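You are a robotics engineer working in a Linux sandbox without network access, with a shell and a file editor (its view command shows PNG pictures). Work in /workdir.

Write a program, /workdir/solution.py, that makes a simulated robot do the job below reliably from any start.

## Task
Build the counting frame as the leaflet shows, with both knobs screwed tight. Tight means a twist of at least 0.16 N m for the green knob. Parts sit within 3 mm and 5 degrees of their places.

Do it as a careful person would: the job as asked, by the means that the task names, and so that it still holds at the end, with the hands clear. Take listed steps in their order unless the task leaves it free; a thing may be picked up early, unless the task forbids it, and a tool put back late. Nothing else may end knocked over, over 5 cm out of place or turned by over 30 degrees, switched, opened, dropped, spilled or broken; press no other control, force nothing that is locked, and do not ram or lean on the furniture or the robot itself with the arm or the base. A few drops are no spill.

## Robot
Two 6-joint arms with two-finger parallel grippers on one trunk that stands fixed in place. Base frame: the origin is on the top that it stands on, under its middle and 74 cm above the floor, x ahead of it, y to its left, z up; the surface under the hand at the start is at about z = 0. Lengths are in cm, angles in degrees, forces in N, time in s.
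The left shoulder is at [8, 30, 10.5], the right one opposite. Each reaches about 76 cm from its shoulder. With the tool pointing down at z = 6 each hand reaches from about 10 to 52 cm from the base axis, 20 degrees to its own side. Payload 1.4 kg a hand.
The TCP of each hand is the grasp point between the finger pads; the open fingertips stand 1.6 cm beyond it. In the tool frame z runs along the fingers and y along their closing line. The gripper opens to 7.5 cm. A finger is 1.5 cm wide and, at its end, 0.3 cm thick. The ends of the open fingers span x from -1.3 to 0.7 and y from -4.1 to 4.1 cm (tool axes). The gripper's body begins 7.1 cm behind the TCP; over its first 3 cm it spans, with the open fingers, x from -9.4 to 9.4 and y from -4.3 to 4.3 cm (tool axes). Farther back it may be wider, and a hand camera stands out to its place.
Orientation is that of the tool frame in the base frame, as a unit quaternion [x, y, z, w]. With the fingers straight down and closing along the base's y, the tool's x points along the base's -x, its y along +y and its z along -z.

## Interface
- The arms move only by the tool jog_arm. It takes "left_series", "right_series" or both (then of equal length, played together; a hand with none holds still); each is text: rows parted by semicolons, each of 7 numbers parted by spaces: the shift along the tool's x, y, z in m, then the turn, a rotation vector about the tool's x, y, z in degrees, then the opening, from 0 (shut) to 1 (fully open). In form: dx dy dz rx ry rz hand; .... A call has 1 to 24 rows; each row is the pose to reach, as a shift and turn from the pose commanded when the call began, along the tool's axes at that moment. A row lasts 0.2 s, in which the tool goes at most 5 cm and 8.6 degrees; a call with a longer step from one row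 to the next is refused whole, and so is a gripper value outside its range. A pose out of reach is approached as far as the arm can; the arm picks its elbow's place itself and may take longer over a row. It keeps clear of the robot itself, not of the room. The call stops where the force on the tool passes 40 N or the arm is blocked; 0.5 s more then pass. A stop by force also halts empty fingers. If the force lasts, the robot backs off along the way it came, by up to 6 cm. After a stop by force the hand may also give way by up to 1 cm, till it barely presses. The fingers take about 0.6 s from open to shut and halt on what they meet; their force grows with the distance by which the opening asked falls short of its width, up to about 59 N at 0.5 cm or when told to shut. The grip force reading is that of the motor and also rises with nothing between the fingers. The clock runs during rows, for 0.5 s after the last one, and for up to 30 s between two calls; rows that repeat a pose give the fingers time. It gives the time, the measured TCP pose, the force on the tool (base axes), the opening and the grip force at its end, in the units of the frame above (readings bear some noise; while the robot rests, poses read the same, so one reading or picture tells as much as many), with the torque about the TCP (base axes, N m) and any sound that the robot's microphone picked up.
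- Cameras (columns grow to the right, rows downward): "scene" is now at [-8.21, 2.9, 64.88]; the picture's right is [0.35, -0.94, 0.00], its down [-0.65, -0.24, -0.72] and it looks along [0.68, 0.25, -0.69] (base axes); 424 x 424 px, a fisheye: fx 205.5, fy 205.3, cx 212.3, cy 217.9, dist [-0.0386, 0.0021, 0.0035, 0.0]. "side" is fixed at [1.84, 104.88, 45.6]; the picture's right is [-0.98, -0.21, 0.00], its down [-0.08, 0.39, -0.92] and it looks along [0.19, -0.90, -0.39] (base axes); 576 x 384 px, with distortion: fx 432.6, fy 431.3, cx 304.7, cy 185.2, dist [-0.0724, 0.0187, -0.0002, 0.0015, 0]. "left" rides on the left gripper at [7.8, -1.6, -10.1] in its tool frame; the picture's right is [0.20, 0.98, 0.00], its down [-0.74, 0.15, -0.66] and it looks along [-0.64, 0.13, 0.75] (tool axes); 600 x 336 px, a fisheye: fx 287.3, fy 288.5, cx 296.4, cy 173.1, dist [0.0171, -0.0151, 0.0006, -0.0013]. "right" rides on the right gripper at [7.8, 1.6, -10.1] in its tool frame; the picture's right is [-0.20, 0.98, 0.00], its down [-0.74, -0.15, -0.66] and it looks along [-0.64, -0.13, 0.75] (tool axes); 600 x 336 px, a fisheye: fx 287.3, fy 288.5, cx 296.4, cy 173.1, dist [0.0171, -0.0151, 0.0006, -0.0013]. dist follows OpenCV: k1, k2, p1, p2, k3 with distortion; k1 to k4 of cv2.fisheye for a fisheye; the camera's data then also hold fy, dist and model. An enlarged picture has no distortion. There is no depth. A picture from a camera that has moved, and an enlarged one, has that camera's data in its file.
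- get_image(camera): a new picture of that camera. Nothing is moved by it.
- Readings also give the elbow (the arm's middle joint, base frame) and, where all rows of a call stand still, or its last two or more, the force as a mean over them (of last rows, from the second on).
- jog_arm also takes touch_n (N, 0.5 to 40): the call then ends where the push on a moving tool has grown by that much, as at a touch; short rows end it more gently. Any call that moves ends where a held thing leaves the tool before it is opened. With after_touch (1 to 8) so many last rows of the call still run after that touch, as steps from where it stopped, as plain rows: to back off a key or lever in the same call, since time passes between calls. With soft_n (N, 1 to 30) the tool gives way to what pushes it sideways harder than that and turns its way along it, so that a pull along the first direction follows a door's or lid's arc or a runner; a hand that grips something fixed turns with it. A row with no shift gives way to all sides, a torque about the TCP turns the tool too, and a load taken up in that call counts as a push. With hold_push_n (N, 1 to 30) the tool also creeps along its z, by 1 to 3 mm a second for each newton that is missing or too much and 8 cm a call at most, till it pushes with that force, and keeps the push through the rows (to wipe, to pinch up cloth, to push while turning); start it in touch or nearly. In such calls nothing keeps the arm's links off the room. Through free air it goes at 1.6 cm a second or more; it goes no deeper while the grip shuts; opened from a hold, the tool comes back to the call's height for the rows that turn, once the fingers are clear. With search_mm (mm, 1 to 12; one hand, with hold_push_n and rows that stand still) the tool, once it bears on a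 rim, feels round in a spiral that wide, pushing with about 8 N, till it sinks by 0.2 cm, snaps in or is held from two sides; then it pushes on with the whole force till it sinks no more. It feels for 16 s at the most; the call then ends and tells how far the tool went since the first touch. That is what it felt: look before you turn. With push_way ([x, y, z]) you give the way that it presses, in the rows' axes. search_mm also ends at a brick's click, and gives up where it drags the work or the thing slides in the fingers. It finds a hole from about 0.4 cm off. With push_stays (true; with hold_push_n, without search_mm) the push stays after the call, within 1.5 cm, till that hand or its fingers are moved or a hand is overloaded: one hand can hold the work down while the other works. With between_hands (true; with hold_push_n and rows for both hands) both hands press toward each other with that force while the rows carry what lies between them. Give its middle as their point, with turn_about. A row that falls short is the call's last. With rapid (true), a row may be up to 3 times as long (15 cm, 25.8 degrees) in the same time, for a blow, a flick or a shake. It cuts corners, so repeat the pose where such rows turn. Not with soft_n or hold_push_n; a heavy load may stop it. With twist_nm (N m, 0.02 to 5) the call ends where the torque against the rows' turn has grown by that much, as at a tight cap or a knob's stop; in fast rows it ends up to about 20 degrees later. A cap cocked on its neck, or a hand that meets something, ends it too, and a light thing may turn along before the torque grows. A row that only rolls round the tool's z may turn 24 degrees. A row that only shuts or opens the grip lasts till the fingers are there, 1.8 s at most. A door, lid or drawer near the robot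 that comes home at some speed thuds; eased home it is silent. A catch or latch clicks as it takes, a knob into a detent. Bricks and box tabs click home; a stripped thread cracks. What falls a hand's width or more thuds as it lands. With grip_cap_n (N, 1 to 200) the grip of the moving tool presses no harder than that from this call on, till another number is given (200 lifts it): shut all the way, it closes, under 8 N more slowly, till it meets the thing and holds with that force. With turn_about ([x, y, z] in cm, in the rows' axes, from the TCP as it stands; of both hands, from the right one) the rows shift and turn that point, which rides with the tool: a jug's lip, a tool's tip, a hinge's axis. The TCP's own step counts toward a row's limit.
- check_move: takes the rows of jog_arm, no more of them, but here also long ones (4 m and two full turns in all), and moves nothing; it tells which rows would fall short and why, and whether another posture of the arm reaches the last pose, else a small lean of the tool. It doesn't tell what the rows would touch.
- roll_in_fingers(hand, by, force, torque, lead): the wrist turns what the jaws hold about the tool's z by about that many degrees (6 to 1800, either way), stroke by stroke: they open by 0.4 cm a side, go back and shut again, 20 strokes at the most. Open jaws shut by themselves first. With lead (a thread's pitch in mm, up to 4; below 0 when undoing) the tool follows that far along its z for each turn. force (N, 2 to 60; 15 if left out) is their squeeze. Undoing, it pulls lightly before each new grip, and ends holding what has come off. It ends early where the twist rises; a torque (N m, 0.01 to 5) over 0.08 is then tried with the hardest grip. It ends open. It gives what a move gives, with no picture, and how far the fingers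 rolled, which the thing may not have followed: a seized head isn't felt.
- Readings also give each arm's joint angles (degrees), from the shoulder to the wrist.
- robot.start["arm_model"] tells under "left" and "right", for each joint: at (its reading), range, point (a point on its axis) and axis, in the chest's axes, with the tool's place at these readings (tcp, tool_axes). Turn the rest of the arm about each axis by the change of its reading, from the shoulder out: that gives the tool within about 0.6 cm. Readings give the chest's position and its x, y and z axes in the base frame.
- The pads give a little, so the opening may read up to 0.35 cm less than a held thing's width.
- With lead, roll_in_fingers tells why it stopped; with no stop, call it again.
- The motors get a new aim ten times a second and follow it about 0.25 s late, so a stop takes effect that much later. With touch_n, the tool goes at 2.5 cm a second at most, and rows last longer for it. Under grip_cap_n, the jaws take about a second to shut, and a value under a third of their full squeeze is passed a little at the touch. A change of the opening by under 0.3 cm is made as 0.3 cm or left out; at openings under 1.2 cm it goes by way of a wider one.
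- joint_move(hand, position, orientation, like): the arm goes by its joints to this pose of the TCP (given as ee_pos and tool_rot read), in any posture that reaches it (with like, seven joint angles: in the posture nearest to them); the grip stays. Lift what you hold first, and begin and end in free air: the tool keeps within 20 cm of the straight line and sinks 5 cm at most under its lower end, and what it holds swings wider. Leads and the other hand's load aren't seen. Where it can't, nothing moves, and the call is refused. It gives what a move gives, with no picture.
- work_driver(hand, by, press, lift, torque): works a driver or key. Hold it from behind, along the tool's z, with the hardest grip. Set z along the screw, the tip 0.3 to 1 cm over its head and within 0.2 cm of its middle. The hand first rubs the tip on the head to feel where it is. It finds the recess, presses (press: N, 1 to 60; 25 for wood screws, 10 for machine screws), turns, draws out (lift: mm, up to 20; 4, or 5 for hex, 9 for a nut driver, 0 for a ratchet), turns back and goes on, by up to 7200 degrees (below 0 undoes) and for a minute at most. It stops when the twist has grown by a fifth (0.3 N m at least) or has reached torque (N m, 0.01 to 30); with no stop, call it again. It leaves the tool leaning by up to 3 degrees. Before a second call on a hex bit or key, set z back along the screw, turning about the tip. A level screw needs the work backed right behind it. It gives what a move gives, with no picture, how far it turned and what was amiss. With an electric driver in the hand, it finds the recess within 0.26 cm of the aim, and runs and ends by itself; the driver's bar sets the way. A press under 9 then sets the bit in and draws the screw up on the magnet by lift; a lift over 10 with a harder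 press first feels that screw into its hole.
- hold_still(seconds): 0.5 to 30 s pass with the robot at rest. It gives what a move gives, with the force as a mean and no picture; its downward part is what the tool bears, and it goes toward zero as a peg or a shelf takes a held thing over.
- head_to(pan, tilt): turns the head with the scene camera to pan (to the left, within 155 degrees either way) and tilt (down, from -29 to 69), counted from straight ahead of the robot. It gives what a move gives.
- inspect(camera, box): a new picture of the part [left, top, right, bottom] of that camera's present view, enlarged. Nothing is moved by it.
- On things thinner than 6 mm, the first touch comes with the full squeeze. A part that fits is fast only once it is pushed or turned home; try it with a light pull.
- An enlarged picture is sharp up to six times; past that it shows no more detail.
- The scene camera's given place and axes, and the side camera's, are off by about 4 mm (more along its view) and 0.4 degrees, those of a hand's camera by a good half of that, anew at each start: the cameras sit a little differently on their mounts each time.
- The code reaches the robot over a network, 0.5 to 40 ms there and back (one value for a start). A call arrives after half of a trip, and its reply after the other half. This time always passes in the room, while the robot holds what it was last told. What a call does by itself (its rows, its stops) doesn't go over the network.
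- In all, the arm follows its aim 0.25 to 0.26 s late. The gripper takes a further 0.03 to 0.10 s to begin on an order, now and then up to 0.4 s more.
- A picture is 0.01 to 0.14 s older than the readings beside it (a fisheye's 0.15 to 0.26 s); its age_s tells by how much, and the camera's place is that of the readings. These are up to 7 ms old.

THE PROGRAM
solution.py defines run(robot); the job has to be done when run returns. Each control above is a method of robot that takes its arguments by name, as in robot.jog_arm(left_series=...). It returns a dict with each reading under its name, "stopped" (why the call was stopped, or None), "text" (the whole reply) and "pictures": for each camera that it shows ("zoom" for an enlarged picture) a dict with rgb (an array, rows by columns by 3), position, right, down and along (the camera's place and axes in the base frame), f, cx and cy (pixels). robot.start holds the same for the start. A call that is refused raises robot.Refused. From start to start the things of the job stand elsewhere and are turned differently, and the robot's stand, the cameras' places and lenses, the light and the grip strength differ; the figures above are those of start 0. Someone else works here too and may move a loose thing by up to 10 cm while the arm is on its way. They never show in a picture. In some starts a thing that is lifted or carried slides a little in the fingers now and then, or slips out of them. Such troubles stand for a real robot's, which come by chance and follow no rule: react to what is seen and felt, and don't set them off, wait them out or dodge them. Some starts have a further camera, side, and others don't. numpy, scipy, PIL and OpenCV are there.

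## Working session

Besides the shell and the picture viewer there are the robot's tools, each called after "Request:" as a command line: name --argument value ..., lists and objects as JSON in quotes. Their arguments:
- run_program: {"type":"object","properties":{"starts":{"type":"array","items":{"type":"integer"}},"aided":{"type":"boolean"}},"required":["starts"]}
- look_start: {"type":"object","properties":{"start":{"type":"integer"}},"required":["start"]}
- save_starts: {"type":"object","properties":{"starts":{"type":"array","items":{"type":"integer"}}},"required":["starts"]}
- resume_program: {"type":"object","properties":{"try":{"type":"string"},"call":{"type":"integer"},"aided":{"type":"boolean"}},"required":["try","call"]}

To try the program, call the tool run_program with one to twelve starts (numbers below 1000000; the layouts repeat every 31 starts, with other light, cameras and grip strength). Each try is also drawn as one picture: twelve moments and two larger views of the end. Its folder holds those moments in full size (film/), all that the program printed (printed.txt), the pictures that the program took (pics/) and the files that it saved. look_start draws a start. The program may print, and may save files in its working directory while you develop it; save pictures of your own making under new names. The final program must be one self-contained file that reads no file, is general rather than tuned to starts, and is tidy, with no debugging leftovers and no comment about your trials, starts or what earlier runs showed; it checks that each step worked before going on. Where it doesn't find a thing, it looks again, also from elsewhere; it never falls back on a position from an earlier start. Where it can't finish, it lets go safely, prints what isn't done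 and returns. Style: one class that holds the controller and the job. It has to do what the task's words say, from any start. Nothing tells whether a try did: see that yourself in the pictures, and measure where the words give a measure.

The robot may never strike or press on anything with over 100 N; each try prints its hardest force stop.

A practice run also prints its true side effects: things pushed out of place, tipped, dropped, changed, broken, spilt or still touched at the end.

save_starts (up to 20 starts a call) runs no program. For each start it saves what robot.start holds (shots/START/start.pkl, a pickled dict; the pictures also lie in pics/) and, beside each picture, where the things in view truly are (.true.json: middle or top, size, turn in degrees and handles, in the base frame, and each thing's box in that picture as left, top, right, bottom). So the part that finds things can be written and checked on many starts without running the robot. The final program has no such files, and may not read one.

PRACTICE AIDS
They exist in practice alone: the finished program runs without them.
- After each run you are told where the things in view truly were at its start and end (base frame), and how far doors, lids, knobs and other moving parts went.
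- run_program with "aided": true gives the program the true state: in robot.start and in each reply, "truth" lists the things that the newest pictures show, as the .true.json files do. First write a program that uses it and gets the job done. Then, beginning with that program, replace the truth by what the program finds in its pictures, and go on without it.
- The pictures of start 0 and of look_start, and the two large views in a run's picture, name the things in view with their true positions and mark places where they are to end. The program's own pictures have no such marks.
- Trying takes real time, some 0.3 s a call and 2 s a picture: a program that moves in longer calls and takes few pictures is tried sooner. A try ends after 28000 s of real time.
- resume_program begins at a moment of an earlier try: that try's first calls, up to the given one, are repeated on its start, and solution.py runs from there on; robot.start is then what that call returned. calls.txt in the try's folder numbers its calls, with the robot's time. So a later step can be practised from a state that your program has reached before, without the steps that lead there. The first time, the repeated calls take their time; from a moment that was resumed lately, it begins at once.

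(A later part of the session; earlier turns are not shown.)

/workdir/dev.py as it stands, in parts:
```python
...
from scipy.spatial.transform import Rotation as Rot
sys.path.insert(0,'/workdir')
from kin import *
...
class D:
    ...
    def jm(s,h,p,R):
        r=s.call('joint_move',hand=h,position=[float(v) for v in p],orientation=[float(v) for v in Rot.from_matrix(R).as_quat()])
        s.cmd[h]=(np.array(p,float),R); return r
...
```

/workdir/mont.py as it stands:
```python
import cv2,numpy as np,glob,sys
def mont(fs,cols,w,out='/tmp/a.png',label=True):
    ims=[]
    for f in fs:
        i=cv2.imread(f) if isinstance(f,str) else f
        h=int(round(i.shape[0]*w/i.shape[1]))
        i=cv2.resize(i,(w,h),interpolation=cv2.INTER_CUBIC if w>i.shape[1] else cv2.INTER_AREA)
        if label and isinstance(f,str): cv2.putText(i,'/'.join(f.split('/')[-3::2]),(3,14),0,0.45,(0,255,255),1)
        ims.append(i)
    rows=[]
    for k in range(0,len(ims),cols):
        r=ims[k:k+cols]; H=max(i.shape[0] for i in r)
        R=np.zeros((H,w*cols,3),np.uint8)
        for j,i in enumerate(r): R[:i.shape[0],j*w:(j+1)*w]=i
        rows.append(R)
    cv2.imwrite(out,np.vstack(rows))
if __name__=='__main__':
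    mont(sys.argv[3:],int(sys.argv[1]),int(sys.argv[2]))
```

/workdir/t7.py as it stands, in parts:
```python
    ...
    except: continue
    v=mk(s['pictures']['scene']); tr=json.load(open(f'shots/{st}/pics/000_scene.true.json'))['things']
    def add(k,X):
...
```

View /tmp/a.png

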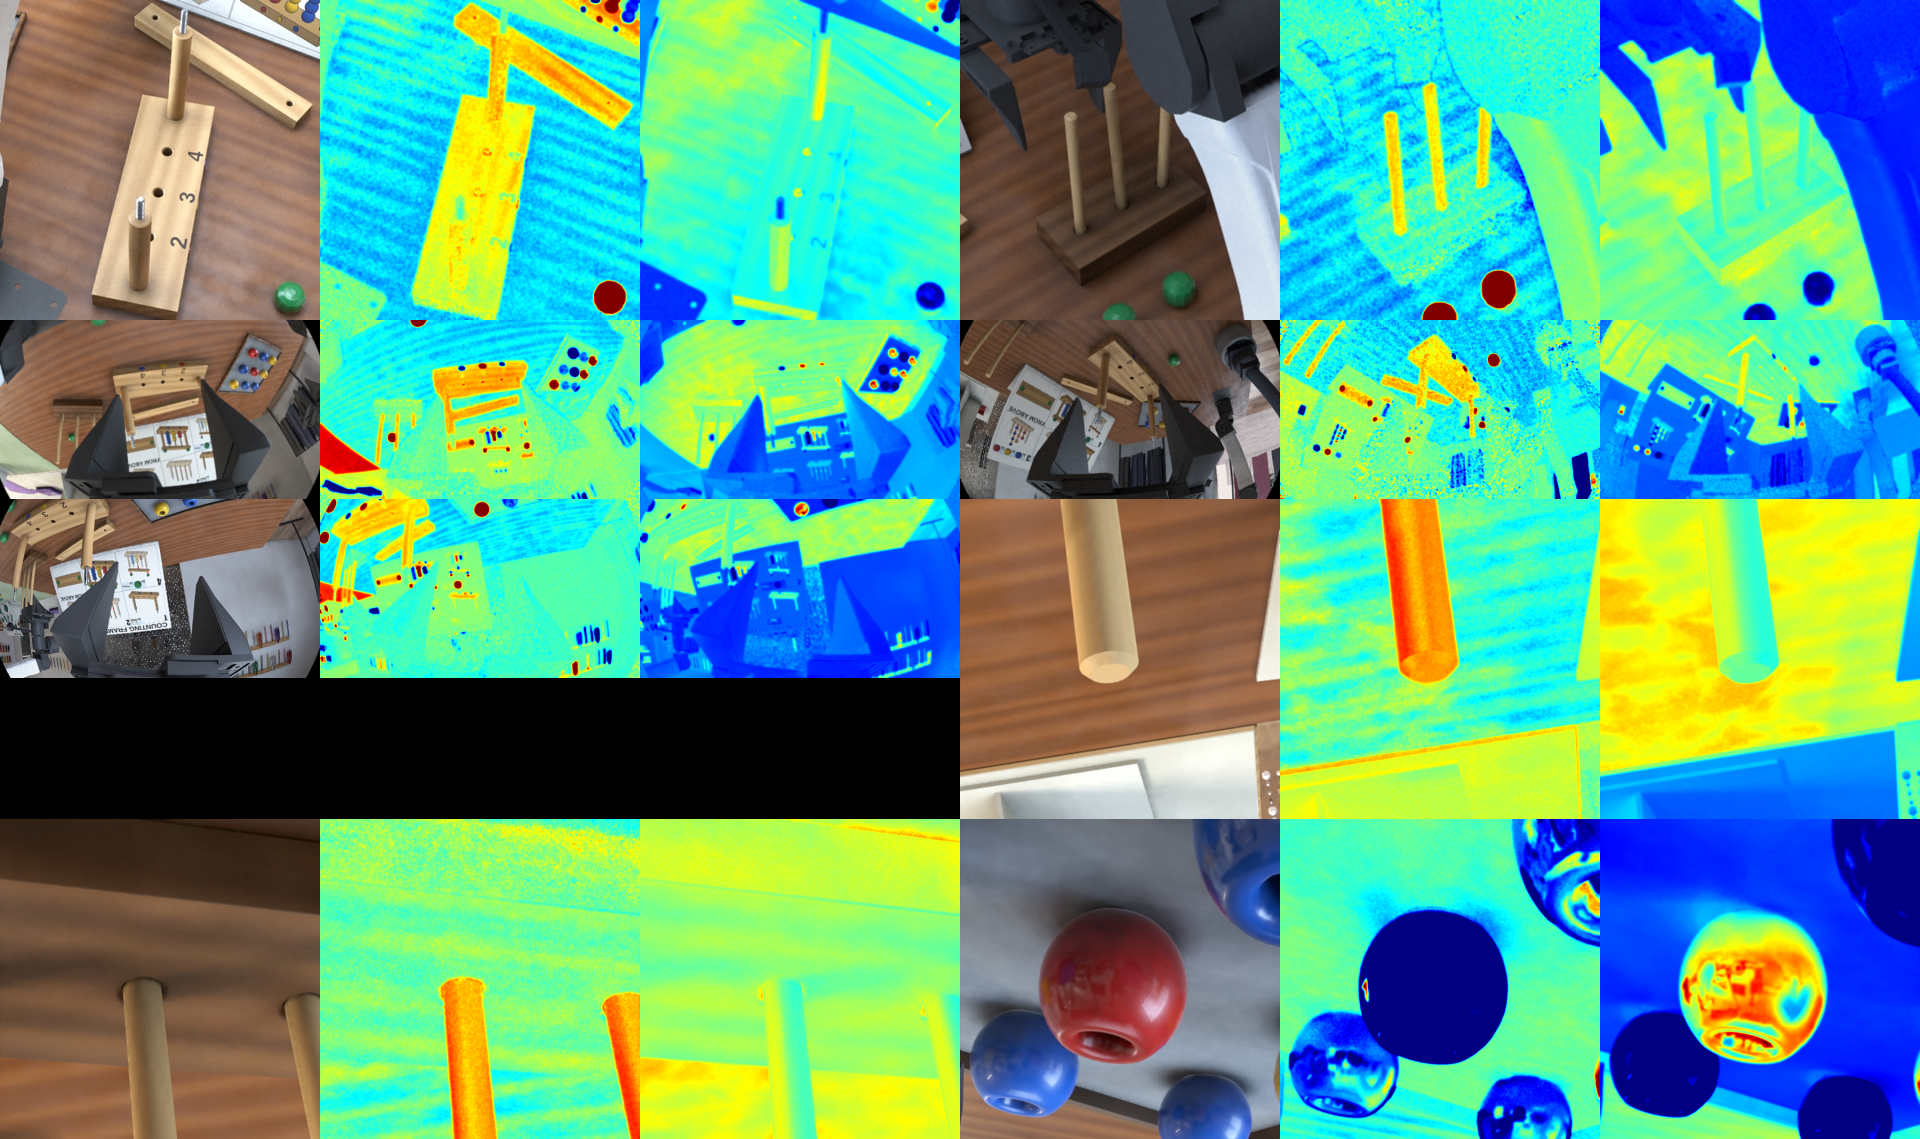

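```bash
mkdir -p /workdir/src; cd /workdir/src; cat > a_head.py <<'E'
"""Builds the counting frame: three rods, nine beads, the top rail and two knobs.

One Kalman filter holds the poses of all parts together with the errors of the
arms and cameras. It is fed with the parts' outlines as the cameras see them,
and every grip and fit is steered by it.

Lengths are in cm, angles in degrees, and poses are 4 x 4 matrices.
"""
import cv2
import numpy as np
from scipy.spatial import ConvexHull
from scipy.spatial.transform import Rotation

HANDS = ('left', 'right')
JOINTS = [0, 1, 3, 4, 5, 6]             # the entries of a joint reading that move
UP = np.array([0.0, 0.0, 1.0])
FULL_OPENING = 7.5
FRICTION_LAG = np.array([0.45, 0.35, 0.85, 0.9, 0.65, 0.85])    # by which a joint trails its command
JOINT_MARGIN = np.array([4, 4, 4, 3.5, 8, 4])
TIP_Z = 1.6                             # fingertips beyond the TCP

# The parts. The base's x runs from the "2" hole to the "4" hole, with the digits on its -y side.
PLATE_TOP = 2.4
HOLE_FLOOR = 0.6
POST_X = 9.8
POST_TOP = 15.5
STUD_TOP = 18.6
ROD_LENGTH = 16.0
HOLDER_PITCH = 4.5
HOLDER_FLOOR = 0.5
HOLDER_TOP = 2.5
TRAY_FLOOR = 0.5
BEAD_HEIGHT = 2.6
RAIL_HEIGHT = 1.7
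KNOB_HEIGHT = 2.4
ROWS = (('red', 2, -5.0), ('yellow', 3, 0.0), ('blue', 4, 5.0))     # colour, beads, x of the hole


def unit(v):
    v = np.asarray(v, float)
    return v / (np.linalg.norm(v, axis=-1, keepdims=True) + 1e-12)


def turn(vector):
    """The rotation matrix of a rotation vector."""
    return Rotation.from_rotvec(vector, degrees=True).as_matrix()


def turn_vector(matrix):
    return Rotation.from_matrix(matrix).as_rotvec(degrees=True)


def pose(position=(0, 0, 0), rotation=np.eye(3)):
    position, rotation = np.asarray(position, float), np.asarray(rotation, float)
    result = np.zeros(np.broadcast_shapes(position.shape[:-1], rotation.shape[:-2]) + (4, 4))
    result[..., :3, :3], result[..., :3, 3], result[..., 3, 3] = rotation, position, 1
    return result


def upright(position, yaw=0.0):
    return pose(position, turn(np.multiply.outer(yaw, UP)))


def inverse(frame):
    return np.linalg.inv(frame)


def carry(frame, points):
    """Points of a frame (or of each of several frames), given in its parent's."""
    points = np.asarray(points, float)
    origin = frame[..., :3, 3] if points.ndim == 1 else frame[..., None, :3, 3]
    return points @ np.swapaxes(frame[..., :3, :3], -1, -2) + origin


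def heading(vector):
    return np.degrees(np.arctan2(vector[..., 1], vector[..., 0]))


def lean(frame):
    """The angle between a frame's z and the vertical."""
    return np.degrees(np.arccos(np.clip(frame[2, 2], -1, 1)))


def twists(frame):
    """The twists, as columns, of unit shifts along and unit turns about a frame's axes."""
    axes = frame[:3, :3]
    rate = np.radians(axes)
    return np.block([[axes, np.cross(frame[:3, 3], rate.T).T], [np.zeros((3, 3)), rate]])


def tool_rotation(azimuth, tilt):
    """Fingers down, then tilted outward toward the azimuth; they close on a level line."""
    azimuth, tilt = np.broadcast_arrays(azimuth, tilt)
    angles = np.stack([azimuth, -tilt], -1)
    return Rotation.from_euler('ZY', angles, degrees=True).as_matrix() @ np.diag([-1.0, 1.0, -1.0])


def solid(points, paint=None):
    """A convex solid. One with a paint is tracked by its outline."""
    points = np.array(points, float)
    planes = np.unique(ConvexHull(points).equations.round(4), axis=0)
    low, high = points.min(0), points.max(0)
    return dict(points=points, planes=planes, paint=paint, middle=(low + high) / 2, half=(high - low) / 2)


def block(half_x, half_y, foot, top, paint=None):
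    return solid([(x, y, z) for x in (-half_x, half_x) for y in (-half_y, half_y) for z in (foot, top)], paint)


def lathe(profile, paint=None, x=0.0, sides=24):
    """A turned solid from its (radius, z) profile."""
    angles = np.linspace(0, 2 * np.pi, sides, endpoint=False)
    scale = 1 + (np.pi / sides) ** 2 / 3
    return solid([(x + scale * r * np.cos(a), scale * r * np.sin(a), z) for r, z in profile for a in angles], paint)


def finger(side):
    """A finger as two convex pieces, with its pad in the plane y = 0."""
    cuts = ((1.6, -0.65, 0.45, 0.0, 0.28), (-1.3, -2.9, 0.7, 0.04, 0.65),
            (-4.3, -5.2, 0.93, 0.1, 1.9), (-7.0, -7.3, 1.1, 0.15, 2.4))     # z, x range, y range
    rings = [[(x, side * y, z) for x in (x0, x1) for y in (y0, y1)] for z, x0, x1, y0, y1 in cuts]
    return [solid(rings[0] + rings[1], 'dark'), solid(rings[1] + rings[2] + rings[3], 'dark')]


def bead(paint):
    heights = 1.5 * np.sin(np.linspace(-1.048, 1.048, 11))
    return [lathe([(np.sqrt(1.5 ** 2 - z ** 2), z) for z in heights], paint)]


SHAPES = {
    'base': [block(11.8, 4.0, 0, PLATE_TOP, 'wood')]
    + [lathe([(0.9, PLATE_TOP), (0.9, POST_TOP)], 'wood', x) for x in (-POST_X, POST_X)]
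    + [lathe([(0.3, POST_TOP), (0.3, STUD_TOP)], None, x) for x in (-POST_X, POST_X)],
    'rod': [lathe([(0.35, 0), (0.5, 0.15), (0.5, ROD_LENGTH - 0.15), (0.35, ROD_LENGTH)], 'wood')],
    'rail': [block(11.8, 1.6, 0, RAIL_HEIGHT, 'wood')],
    'knob': [lathe([(0.95, -1.2), (1.25, -0.75), (1.39, -0.25), (1.39, 0.25), (1.15, 0.8), (0.7, 1.12), (0.3, 1.2)],
                   'green')],
    'red': bead('red'), 'yellow': bead('yellow'), 'blue': bead('blue'),
    'holder': [block(7.0, 3.3, 0, HOLDER_TOP)],
    'tray': [block(11.25, 11.25, 0, TRAY_FLOOR)],
    'leaflet': [block(21, 1, 0, 31)],
    'finger+': finger(1), 'finger-': finger(-1),
    'palm': [solid([(x, y, z) for x in (-9, 0) for y in (-4.5, 4.5) for z in (-10, -6.9)])],
    'eye': [],
}


class Trouble(Exception):
    """A step did not work."""


E
cat > b_state.py <<'E'
class FrameBuilder:
    """The controller and the job."""

    def __init__(self, robot):
        self.robot = robot
        self.random = np.random.default_rng(0)
        self.cov = np.zeros((0, 0))     # of all errors that the filter estimates
        self.slots = {}                 # where a thing's errors are in cov
        self.things = {}                # name: kind, parent, pose in the parent's frame
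        self.arms = {}
        self.lenses = {}
        self.head = np.eye(4)           # the scene camera's pose as the robot gives it
        self.reading = robot.start
        for hand in HANDS:
            self.add_arm(hand)
        self.take_reading(robot.start)
        for eye in ('scene',) + HANDS:
            self.add_camera(eye)

    # ---- The estimated state -------------------------------------------------------------

    def reserve(self, name, spread):
        if name not in self.slots:
            self.slots[name] = len(self.cov) + np.arange(6)
            self.cov = np.pad(self.cov, (0, 6))
        slot = self.slots[name]
        self.cov[slot, :] = self.cov[:, slot] = 0
        self.cov[slot, slot] = np.square(spread)

    def add_arm(self, hand):
        model = self.reading['arm_model'][hand]
        chest = np.array(self.reading['chest position'])
        axes, points = unit(np.array(model['axis'])[JOINTS]), np.array(model['point'])[JOINTS] + chest
        screws = np.zeros((6, 4, 4))
        screws[:, :3, :3] = np.cross(np.eye(3)[None], axes[:, None])
        screws[:, :3, 3] = np.cross(points, axes)
        tool = pose(np.array(model['tcp']) + chest, turn(turn_vector(np.array(model['tool_axes']).T)))
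        limits = np.array(model['range'])[JOINTS]
        self.arms[hand] = dict(
            axes=axes, points=points, screws=screws, tool=tool, at=np.array(model['at'])[JOINTS],
            low=limits[:, 0] + JOINT_MARGIN, high=limits[:, 1] - JOINT_MARGIN,
            bias=np.zeros(6), play=np.zeros(6), angles=np.array(model['at'])[JOINTS],
            command=self.read_pose(hand), lead=np.zeros(6), opening=FULL_OPENING, held=None)
        self.reserve((hand, 'bias'), [1.2, 1.2, 1.2, 1.8, 1.8, 1.8])
        self.reserve((hand, 'play'), [0.3] * 6)
        for kind in ('finger+', 'finger-', 'palm'):
            self.things[f'{hand} {kind}'] = dict(kind=kind, parent=hand, pose=np.eye(4))

    def add_camera(self, eye):
        view = self.make_view(eye, self.robot.start['pictures'][eye])
        self.lenses[eye] = {key: view[key] for key in ('focal', 'centre', 'fisheye', 'size', 'tint')}
        if eye == 'scene':
            self.head = view['given']
            self.put(eye + ' eye', 'eye', np.eye(4), [0.3, 0.3, 0.5, 0.35, 0.35, 0.35], 'head')
        else:
            mount = inverse(self.read_pose(eye)) @ view['given']
            self.put(eye + ' eye', 'eye', mount, [0.17, 0.17, 0.25, 0.2, 0.2, 0.2], eye)

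    def put(self, name, kind, local, spread, parent=None):
        """Enters a thing anew, with the spread of its shift and turn in its own axes."""
        self.things[name] = dict(kind=kind, parent=parent, pose=local)
        self.reserve(name, spread)

    def loosen(self, name, spread, frame=None):
        """Lets a thing have shifted and turned by about so much, in its own or another frame."""
        own = self.where(name)
        link = np.linalg.solve(twists(own), twists(own if frame is None else frame)) * spread
        self.cov[np.ix_(self.slots[name], self.slots[name])] += link @ link.T

    def where(self, name):
        """The estimated true pose of a thing or of a hand's TCP."""
        if name is None:
            return np.eye(4)
        if name == 'head':
            return self.head
        if name in HANDS:
            return self.tool_pose(name, self.true_angles(name))
        thing = self.things[name]
        return self.where(thing['parent']) @ thing['pose']

    def true_angles(self, hand):
        arm = self.arms[hand]
        return arm['angles'] + arm['bias'] + arm['play']

    def sway(self, name):
        """The twist that each of the filter's errors gives to a thing."""
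        result = np.zeros((6, len(self.cov)))
        if name in HANDS:
            axes, points = self.joint_axes(name, self.chain(name, self.true_angles(name)))
            for part in ('bias', 'play'):
                result[:, self.slots[name, part]] = np.radians(np.hstack([np.cross(points, axes), axes]).T)
        elif name in self.things:
            result = self.sway(self.things[name]['parent'])
            if name in self.slots:
                result[:, self.slots[name]] = twists(self.where(name))
        return result

    def correct(self, errors):
        for name, slot in self.slots.items():
            step = errors[slot]
            if name in self.things:
                self.things[name]['pose'] = self.things[name]['pose'] @ pose(step[:3], turn(step[3:]))
            elif name[0] in HANDS:
                self.arms[name[0]][name[1]] = self.arms[name[0]][name[1]] + step

    def doubt(self, name, other, point):
        """The spread, along x, y and z, of one thing's place against another's at a point."""
        sway = self.sway(name) - self.sway(other)
        shift = sway[:3] + np.cross(sway[3:].T, point).T
        return np.sqrt(np.abs(np.diag(shift @ self.cov @ shift.T)))

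    def named(self, *kinds):
        return [name for name, thing in self.things.items() if thing['kind'] in kinds]

    # ---- Kinematics ----------------------------------------------------------------------

    def chain(self, hand, angles):
        """How each link has moved from its pose in the arm's model."""
        arm = self.arms[hand]
        change = np.radians(angles - arm['at'])[..., None, None]
        links = np.eye(4) + np.sin(change) * arm['screws'] + (1 - np.cos(change)) * (arm['screws'] @ arm['screws'])
        for i in range(1, 6):
            links[..., i, :, :] = links[..., i - 1, :, :] @ links[..., i, :, :]
        return links

    def joint_axes(self, hand, links):
        arm = self.arms[hand]
        rotations = links[..., :3, :3]
        return ((rotations @ arm['axes'][..., None])[..., 0],
                (rotations @ arm['points'][..., None])[..., 0] + links[..., :3, 3])

    def tool_pose(self, hand, angles):
        return self.chain(hand, angles)[..., 5, :, :] @ self.arms[hand]['tool']

    def solve(self, hand, poses, seed=None):
        """Joint angles for tool poses, and their distance from the joints' limits (below 0: out of reach)."""
        arm = self.arms[hand]
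        poses = np.reshape(poses, (-1, 4, 4))
        if seed is None:
            bearing = heading(poses[:, :3, 3] - arm['points'][0])
            roll = (heading(poses[:, :3, 1]) - 90 - bearing + 180) % 360 - 180
            seed = np.tile([0.0, 10, 90, 60, 90, 0], (len(poses), 1))
            seed[:, 0], seed[:, 5] = bearing * arm['axes'][0, 2], roll * arm['axes'][5, 2]
        angles = np.array(np.broadcast_to(seed, (len(poses), 6)), float)
        weights = np.array([1, 1, 1, 20, 20, 20.0])
        for _ in range(30):
            links = self.chain(hand, angles)
            now = links[:, 5] @ arm['tool']
            axes, points = self.joint_axes(hand, links)
            error = weights * np.hstack([poses[:, :3, 3] - now[:, :3, 3], np.radians(
                turn_vector(poses[:, :3, :3] @ now[:, :3, :3].transpose(0, 2, 1)))])
            if np.abs(error).max() < 1e-3:
                break
            rates = weights * np.concatenate([np.cross(axes, now[:, None, :3, 3] - points), axes], 2)
            step = np.degrees(np.linalg.solve(rates @ rates.transpose(0, 2, 1) + 0.5 * np.eye(6),
                                              rates @ error[..., None])[..., 0])
            angles += step * np.minimum(1, 25 / (np.abs(step).max(1, keepdims=True) + 1e-9))
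        motors = angles - arm['bias']
        margin = np.minimum(motors - arm['low'], arm['high'] - motors).min(1)
        return angles, np.where(np.abs(error).max(1) < 0.02, margin, -99.0)

E
cat > c_motion.py <<'E'
    # ---- Motion --------------------------------------------------------------------------

    def read_pose(self, hand):
        return pose(self.reading[hand + '_ee_pos'], Rotation.from_quat(self.reading[hand + '_tool_rot']).as_matrix())

    def width(self, hand):
        return self.reading[hand + '_gripper_width']

    def take_reading(self, reply):
        self.reading = reply
        for hand, arm in self.arms.items():
            # The TCP is read more finely than the joints, so it sets their last digit.
            coarse = np.array(reply[hand + '_joint angles'])[JOINTS]
            position = reply[hand + '_ee_pos']
            angles = self.solve(hand, pose(position, self.tool_pose(hand, coarse)[:3, :3]), coarse)[0][0]
            # A joint that has moved has taken up its play anew.
            kept = np.exp(-np.maximum(np.abs(angles - arm['angles']) - 0.05, 0) / 6)
            slot = self.slots[hand, 'play']
            self.cov[slot, :] *= kept[:, None]
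            self.cov[:, slot] *= kept
            self.cov[slot, slot] += 0.3 ** 2 * (1 - kept ** 2)
            arm['angles'], arm['play'] = angles, arm['play'] * kept
            for kind, side in (('finger+', 0.5), ('finger-', -0.5)):
                self.things[f'{hand} {kind}']['pose'] = pose([0, side * self.width(hand), 0])

    def send(self, hand, commands, rest=1, **options):
        """Plays commanded tool poses as rows. Returns False if the robot cut the move short."""
        arm = self.arms[hand]
        poses = []
        for goal in commands:
            last = poses[-1] if poses else arm['command']
            step = inverse(last) @ goal
            shift, vector = step[:3, 3], turn_vector(step[:3, :3])
            count = int(max(np.linalg.norm(shift) / 4.8, np.linalg.norm(vector) / 8.3)) + 1
            poses += [last @ pose(shift * i / count, turn(vector * i / count)) for i in range(1, count + 1)]
        poses += [poses[-1]] * rest
        while poses:
            steps = inverse(arm['command']) @ np.array(poses[:24])
            vectors = turn_vector(steps[:, :3, :3])
            count = int(np.argmax(np.append(np.linalg.norm(vectors, axis=1) > 150, True)))
            rows = np.column_stack([steps[:, :3, 3] / 100, vectors, np.full(len(steps), arm['opening'] / FULL_OPENING)])
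            text = '; '.join(' '.join(f'{value:.6f}' for value in row) for row in rows[:count])
            reply = self.robot.jog_arm(**{hand + '_series': text}, **options)
            self.take_reading(reply)
            if reply['stopped'] or 'out of reach' in reply['text']:
                arm['command'], arm['lead'] = self.read_pose(hand), np.zeros(6)
                return False
            arm['command'], poses = poses[count - 1], poses[count:]
        return True

    def follow(self, hand, path, rest=1, **options):
        """Moves through true joint angles; each command leads its joint by the friction's lag."""
        arm = self.arms[hand]
        path = np.reshape(path, (-1, 6)) - arm['bias'] - arm['play']
        mark, commands = arm['angles'].copy(), []
        for angles in path:
            moved = np.abs(angles - mark) > 0.04
            arm['lead'] = np.where(moved, np.sign(angles - mark) * FRICTION_LAG, arm['lead'])
            mark = np.where(moved, angles, mark)
            commands.append(angles + arm['lead'])
        return self.send(hand, self.tool_pose(hand, np.array(commands)), rest, **options)

    def settle(self, hand, goal, within=0.04, tries=5):
        """Creeps up on a tool pose, joint by joint, until the readings are there."""
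        arm = self.arms[hand]
        wanted = self.solve(hand, goal, self.true_angles(hand))[0][0] - arm['bias'] - arm['play']
        aim = self.tool_pose(hand, wanted)
        for _ in range(tries):
            now = self.tool_pose(hand, arm['angles'])
            error = wanted - arm['angles']
            if np.linalg.norm(aim[:3, 3] - now[:3, 3]) < within and np.abs(error[3:]).max() < 0.4:
                break
            # The wrist is left alone once it is near, and the big joints make up for it.
            error[3:] *= np.abs(error[3:]) > 0.3
            links = self.chain(hand, arm['angles'])
            axes, points = self.joint_axes(hand, links)
            rates = np.radians(np.cross(axes, now[:3, 3] - points)).T
            error[:3] = np.linalg.solve(rates[:, :3], aim[:3, 3] - now[:3, 3] - rates[:, 3:] @ error[3:])
            command = self.solve(hand, arm['command'], arm['angles'])[0][0]
            way = np.sign(error)
            pushing = np.maximum(way * (command - arm['angles']), 0.7 * FRICTION_LAG)
            command = np.where(np.abs(error) > 0.025, arm['angles'] + error + way * pushing, command)
            arm['lead'] = np.clip(command - arm['angles'] - error, -1.3 * FRICTION_LAG, 1.3 * FRICTION_LAG)
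            if not self.send(hand, [self.tool_pose(hand, command)]):
                break

    def line(self, hand, goal, step):
        """True joint angles along the straight way from here to a tool pose."""
        start = self.where(hand)
        shift, vector = goal[:3, 3] - start[:3, 3], turn_vector(goal[:3, :3] @ start[:3, :3].T)
        count = int(max(np.linalg.norm(shift) / step, np.linalg.norm(vector) / (3 * step))) + 1
        part = np.arange(1, count + 1)[:, None] / count
        poses = pose(start[:3, 3] + part * shift, turn(part * vector) @ start[:3, :3])
        path, margins = self.solve(hand, poses, self.true_angles(hand))
        if margins.min() < -2.5:
            raise Trouble(f'the {hand} hand cannot reach {goal[:3, 3].round(1)}')
        return path

    def glide(self, hand, goal, step=0.8, rest=1, **options):
        return self.follow(hand, self.line(hand, goal, step), rest, **options)

    def set_opening(self, hand, opening, **options):
        self.arms[hand]['opening'] = opening
        self.send(hand, [self.arms[hand]['command']], 0, **options)

E
cat > d_vision.py <<'E'
    # ---- Pictures ------------------------------------------------------------------------

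    def make_view(self, eye, picture):
        rgb = picture['rgb'].astype(np.float32)
        axes = np.array([picture['right'], picture['down'], picture['along']]).T
        red, green, blue = np.log(cv2.GaussianBlur(rgb, (0, 0), 0.8) + 12).transpose(2, 0, 1)
        greenness, warmth = 2 * green - red - blue, red - blue
        if eye in self.lenses:
            tint = self.lenses[eye]['tint']
        else:
            grey = (np.abs(greenness) < 0.12) & (warmth < 0.08) & (warmth > -0.3) & (green > 3.9)
            tint = float(np.median(greenness[grey])) if grey.sum() > 500 else 0.0
        return dict(eye=eye, rgb=rgb, given=pose(picture['position'], turn(turn_vector(axes))),
                    focal=np.array([picture['f'], picture.get('fy', picture['f'])]),
                    centre=np.array([picture['cx'], picture['cy']]), size=np.array(rgb.shape[1::-1]),
                    fisheye=picture['dist'] if picture.get('model') == 'fisheye' else None,
                    tint=tint, greenness=greenness - tint, warmth=warmth, level=green, paints={})

    def picture(self, eye, points=None):
        """A new view from a camera: all of it, or enlarged round some points."""
        if points is None:
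            picture = self.robot.get_image(camera=eye)['pictures'][eye]
        else:
            lens = self.lenses[eye]
            pixels = self.project(lens, self.where(eye + ' eye'), np.reshape(points, (-1, 3)))
            pixels = np.clip(pixels, 0, lens['size'])
            half = np.clip(np.ptp(pixels, axis=0).max() / 2 + 10, lens['size'].max() / 12, lens['size'].min() / 2 - 1)
            middle = np.clip((pixels.min(0) + pixels.max(0)) / 2, half, lens['size'] - half)
            box = [int(value) for value in np.concatenate([middle - half, middle + half])]
            picture = self.robot.inspect(camera=eye, box=box)['pictures']['zoom']
        view = self.make_view(eye, picture)
        if eye == 'scene':
            self.head = view['given']
        return view

    def turn_head(self, point):
        offset = np.asarray(point) - self.head[:3, 3]
        pan, tilt = heading(offset), np.degrees(np.arctan2(-offset[2], np.hypot(*offset[:2])))
        if unit(offset) @ self.head[:3, 2] < np.cos(np.radians(12)):
            self.take_reading(self.robot.head_to(pan=float(pan), tilt=float(min(tilt, 68))))
            self.take_reading(self.robot.hold_still(seconds=0.5))
            self.picture('scene')
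            self.loosen('scene eye', [0.02, 0.02, 0.02, 0.03, 0.03, 0.03])

    @staticmethod
    def project(lens, camera, points):
        local = (points - camera[:3, 3]) @ camera[:3, :3]
        if lens['fisheye'] is None:
            return lens['centre'] + lens['focal'] * local[..., :2] / np.maximum(local[..., 2:], 1e-3)
        radius = np.linalg.norm(local[..., :2], axis=-1, keepdims=True) + 1e-9
        angle = np.arctan2(radius, local[..., 2:])
        bent = angle * np.polyval(np.append(lens['fisheye'][::-1], 1), np.minimum(angle ** 2, 2))
        return lens['centre'] + lens['focal'] * local[..., :2] / radius * bent

    @staticmethod
    def sample(image, pixels):
        grid = pixels.reshape(-1, pixels.shape[-2], 2).astype(np.float32)
        values = cv2.remap(image, grid, None, cv2.INTER_LINEAR, borderMode=cv2.BORDER_REPLICATE)
        return values.reshape(pixels.shape[:-1] + image.shape[2:])

    @staticmethod
    def paint_map(view, paint):
        """How well each pixel's colour fits a paint, from 0 to 1."""
        if paint not in view['paints']:
            def rise(values, low, high):
                return np.clip((values - low) / (high - low), 0, 1)
            green, warm, level = view['greenness'], view['warmth'], view['level']
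            view['paints'][paint] = {
                'wood': lambda: rise(green, 0.0, 0.07) * rise(green, 0.45, 0.3) * rise(warm, 0.08, 0.2),
                'red': lambda: rise(green, -0.2, -0.4) * rise(warm, 0.15, 0.4),
                'yellow': lambda: rise(green, 0.2, 0.4) * rise(warm, 0.3, 0.6),
                'blue': lambda: rise(warm, -0.3, -0.55),
                'green': lambda: rise(green, 0.2, 0.45) * rise(warm, 0.35, 0.15),
                'dark': lambda: rise(np.abs(green), 0.25, 0.12) * rise(warm, 0.3, 0.15) * rise(level, 5.1, 4.8),
                'white': lambda: rise(np.abs(green), 0.12, 0.06) * rise(warm, 0.2, 0.1) * rise(level, 4.6, 4.85),
            }[paint]().astype(np.float32)
        return view['paints'][paint]

    # ---- Tracking by outlines ------------------------------------------------------------

    def placed_solids(self):
        frames = {name: self.where(name) for name in self.things}
        return [(name, frames[name], part) for name, thing in self.things.items() for part in SHAPES[thing['kind']]]

    @staticmethod
    def hidden(eye, points, solids, owners):
        """Which points lie behind one of the solids, other than the one that they belong to."""
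        result = np.zeros(len(points), bool)
        rays = points - eye
        lengths = np.linalg.norm(rays, axis=1)
        for index, (_, frame, part) in enumerate(solids):
            middle = carry(frame, part['middle']) - eye
            near = np.linalg.norm(np.cross(rays, middle), axis=1) < (np.linalg.norm(part['half']) + 0.2) * lengths
            near = np.flatnonzero(near & ~result & (owners != index))
            planes = part['planes']
            room = 0.06 - planes[:, :3] @ carry(inverse(frame), eye) - planes[:, 3]
            slopes = rays[near] @ frame[:3, :3] @ planes[:, :3].T + 1e-9
            enter = np.where(slopes < 0, room / slopes, 0).max(1)
            leave = np.where(slopes > 0, room / slopes, 9).min(1)
            result[near] = (enter < leave) & (enter < 1)
        return result

    def outline(self, view, names, spacing=5):
        """Points on the visible outlines of things, with their outward directions and their owners."""
        camera = self.where(view['eye'] + ' eye')
        eye = camera[:3, 3]
        solids = self.placed_solids()
        found = [np.zeros((0, 7))]
        for index, (name, frame, part) in enumerate(solids):
            if name not in names or part['paint'] is None:
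                continue
            corners = carry(frame, part['points'])
            rays = unit(corners - eye)
            ahead = unit(rays.mean(0))
            if (rays @ ahead).min() < 0.1 or (rays @ camera[:3, 2]).max() < 0.3:
                continue
            across = unit(np.cross(ahead, [0.31, 0.53, 0.79]))
            flat = rays @ np.array([across, np.cross(ahead, across)]).T / (rays @ ahead)[:, None]
            ring = cv2.convexHull((1000 * flat).astype(np.float32), returnPoints=False)[:, 0]
            after = np.roll(ring, -1)
            run = np.append(0, np.cumsum(np.linalg.norm(rays[after] - rays[ring], axis=1))) * view['focal'][0]
            count = int(np.clip(run[-1] / spacing, 12, 1500))
            at = np.interp((np.arange(count) + 0.5) * run[-1] / count, run, np.arange(len(run)))
            side = at.astype(int)
            first, second = corners[ring[side]], corners[after[side]]
            weight = (at - side) / np.linalg.norm(second - eye, axis=1)
            weight /= weight + (1 - at + side) / np.linalg.norm(first - eye, axis=1)
            outward = unit(np.cross(first - eye, second - eye))
            outward *= -np.sign(outward @ ahead)[:, None]
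            found.append(np.column_stack([first + weight[:, None] * (second - first), outward, np.full(count, index)]))
        found = np.vstack(found)
        pixels = self.project(view, camera, found[:, :3])
        found = found[np.all((pixels > 4) & (pixels < view['size'] - 5), axis=1)
                      & (unit(found[:, :3] - eye) @ camera[:3, 2] > 0.45)]
        found = found[~self.hidden(eye, found[:, :3], solids, found[:, 6])]
        owners = [solids[int(index)] for index in found[:, 6]]
        return dict(points=found[:, :3], outward=found[:, 3:6], names=np.array([name for name, _, _ in owners]),
                    paints=np.array([part['paint'] for _, _, part in owners]))

    def linearise(self, view, edge):
        """The outline's pixels, their outward normals, and how the filter's errors would move them."""
        camera, points = self.where(view['eye'] + ' eye'), edge['points']
        pixels = self.project(view, camera, points)
        slopes = np.stack([(self.project(view, camera, points + 1e-4 * axis) - pixels) * 1e4 for axis in np.eye(3)], 2)
        along = unit((slopes @ np.cross(edge['outward'], points - camera[:3, 3])[..., None])[..., 0])
        normals = np.column_stack([-along[:, 1], along[:, 0]])
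        normals *= np.sign(np.einsum('ni,nij,nj->n', normals, slopes, edge['outward']))[:, None]
        by_twist = np.concatenate([slopes, np.cross(points[:, None], slopes)], 2)
        flow = np.zeros((len(points), 2, len(self.cov)))
        own = self.sway(view['eye'] + ' eye')
        for name in set(edge['names']):
            flow[edge['names'] == name] = by_twist[edge['names'] == name] @ (self.sway(name) - own)
        return pixels, normals, flow

    def paint_at(self, view, paints, pixels):
        """The fit of each outline point's paint at its row of pixels."""
        values = np.zeros(pixels.shape[:-1], np.float32)
        for paint in set(paints):
            values[paints == paint] = self.sample(self.paint_map(view, paint), pixels[paints == paint])
        return values

    def search(self, view, names):
        """Tries out many likely errors and returns those under which the outlines fit the colours best."""
        edge = self.outline(view, names)
        if len(edge['points']) < 8:
            return np.zeros(len(self.cov))
        chosen = self.random.permutation(len(edge['points']))[:350]
        edge = {key: values[chosen] for key, values in edge.items()}
        pixels, normals, flow = self.linearise(view, edge)
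        values, vectors = np.linalg.eigh(self.cov)
        root = vectors * np.sqrt(np.maximum(values, 0))
        _, sizes, modes = np.linalg.svd(flow.reshape(-1, len(root)) @ root, full_matrices=False)
        sizes = sizes / np.sqrt(len(pixels))
        modes = root @ modes[:min(8, np.sum(sizes > 1.2))].T
        count = modes.shape[1]
        if not count:
            return np.zeros(len(self.cov))
        moves = (flow @ modes).astype(np.float32)
        best, spread = np.zeros((1, count)), 1.4 * (sizes[:count] / sizes[0]) ** 0.5
        for scale in (1, 0.5, 0.25, 0.12, 0.06):
            tries = best[self.random.integers(len(best), size=700)]
            tries = np.vstack([best, tries + self.random.normal(size=tries.shape) * scale * spread])
            shifted = pixels[:, None] + (moves @ tries.T.astype(np.float32)).transpose(0, 2, 1)
            step = max(2.5, 0.25 * scale * sizes[0]) * normals[:, None]
            fit = self.paint_at(view, edge['paints'], shifted - step) - self.paint_at(view, edge['paints'], shifted + step)
            score = 60 * fit.mean(0) - 0.5 * np.sum(tries ** 2, axis=1)
            best, spread = tries[np.argsort(-score)[:12]], 1.4 * (sizes[0] / sizes[:count]) ** 0.5
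        return modes @ best[0]

    def find_edges(self, view, edge, pixels, normals, reach):
        """Along each normal, the offset of the likeliest edge and how far it can be trusted."""
        offsets = np.arange(-np.ceil(reach) - 4, np.ceil(reach) + 4.1, 0.5)
        line = pixels[:, None] + offsets[:, None] * normals[:, None]
        along = 1.5 * np.column_stack([-normals[:, 1], normals[:, 0]])[:, None]
        colours = sum(self.sample(view['rgb'], line + side * along) for side in (-1, 0, 1)) / 3
        colours = cv2.GaussianBlur(colours, (9, 1), 1.5)
        change = colours[:, 2:] - colours[:, :-2]
        change = 2.5 * change - 1.5 * change.mean(2, keepdims=True)
        strength = np.linalg.norm(change, axis=2) / (colours.mean((1, 2))[:, None] + 20)
        paint = self.paint_at(view, edge['paints'], line)
        before, peak, after = strength[:, 4:-6], strength[:, 5:-5], strength[:, 6:-4]
        inside, outside = np.maximum(paint[:, :-12], paint[:, 2:-10]), paint[:, 12:]
        trust = (peak >= before) * (peak > after) * peak ** 2 / (peak ** 2 + 0.07 ** 2) * inside * (1 - 0.6 * outside)
        offsets = offsets[6:-6]
        pick = np.arange(len(pixels)), np.argmax(trust * peak ** 0.3 * np.exp(-(offsets / reach) ** 2), axis=1)
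        bend = np.minimum(before[pick] - 2 * peak[pick] + after[pick], -1e-6)
        return offsets[pick[1]] + np.clip(0.25 * (before[pick] - after[pick]) / bend, -0.5, 0.5), trust[pick]

    def track(self, view, names=None):
        """Updates the filter from the outlines in a view. Returns the share of each outline that was found."""
        if names is None:
            names = [name for name in self.things if name in self.slots]
        total = self.search(view, names)
        self.correct(total)
        information, support = np.zeros_like(self.cov), {}
        camera = self.where(view['eye'] + ' eye')
        for reach in (8, 6, 4, 3, 2.5, 2.5):
            edge = self.outline(view, names)
            if len(edge['points']) < 8:
                break
            pixels, normals, flow = self.linearise(view, edge)
            rates = np.einsum('ni,nij->nj', normals, flow)
            offsets, trust = self.find_edges(view, edge, pixels, normals, reach)
            pixels_per_cm = view['focal'][0] / np.linalg.norm(edge['points'] - camera[:3, 3], axis=1)
            variance = 0.9 ** 2 + (0.04 * pixels_per_cm) ** 2
            scale = reach / 3 + 0.01 * pixels_per_cm
            step = np.zeros_like(total)
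            for _ in range(4):
                weights = trust / (1 + ((offsets - rates @ step) / scale) ** 2) ** 2
                information = rates.T @ (rates * (weights / variance)[:, None])
                pull = rates.T @ (weights / variance * offsets) + information @ total
                step = self.cov @ np.linalg.solve(np.eye(len(total)) + information @ self.cov, pull) - total
            self.correct(step)
            total += step
            support = {str(name): (float(weights[edge['names'] == name].mean()), int(np.sum(edge['names'] == name)))
                       for name in set(edge['names'])}
        self.cov = self.cov @ np.linalg.inv(np.eye(len(total)) + information @ self.cov)
        self.cov = (self.cov + self.cov.T) / 2
        return support

E
cat > e_plan.py <<'E'
    # ---- Planning ------------------------------------------------------------------------

    def arm_balls(self, hand, angles, opening=None, load=None):
        """Balls (x, y, z, radius) that cover the arm and the hand, the latter with its load (kind, pose in hand)."""
        arm = self.arms[hand]
        links = self.chain(hand, np.reshape(angles, (-1, 6)))
        joints = self.joint_axes(hand, links)[1]
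        limbs = []
        for first, second, count, radius in ((0, 1, 2, 5.0), (1, 2, 8, 3.8), (2, 3, 8, 3.6), (3, 4, 3, 3.8)):
            part = np.linspace(0, 1, count)[:, None]
            centres = joints[:, first, None] * (1 - part) + joints[:, second, None] * part
            limbs.append(np.dstack([centres, np.full(centres.shape[:2], radius)]))
        half = (self.width(hand) if opening is None else opening) / 2
        lens = self.things[hand + ' eye']['pose']
        camera = carry(lens, [0, 0, -1.1])
        balls = [(*camera, 1.9)] + [(-4.4, 0, z, 3.3) for z in (-12, -15, -18)]
        balls += [(*(camera + part * ([-2, 0, -15] - camera)), 1.0) for part in (0.25, 0.45, 0.65)]
        balls += [(x, y, -8.6, 1.6) for x in (-7.8, -4.4, -1.0) for y in (-3.2, 0, 3.2)]
        for side in (-1, 1):
            balls += [(x, side * (half + r), z, r) for x, z, r in (
                (0.25, 1.4, 0.2), (-0.45, 1.4, 0.2), (0.3, 0.4, 0.25), (-1.2, 0.4, 0.25), (0.35, -0.8, 0.35),
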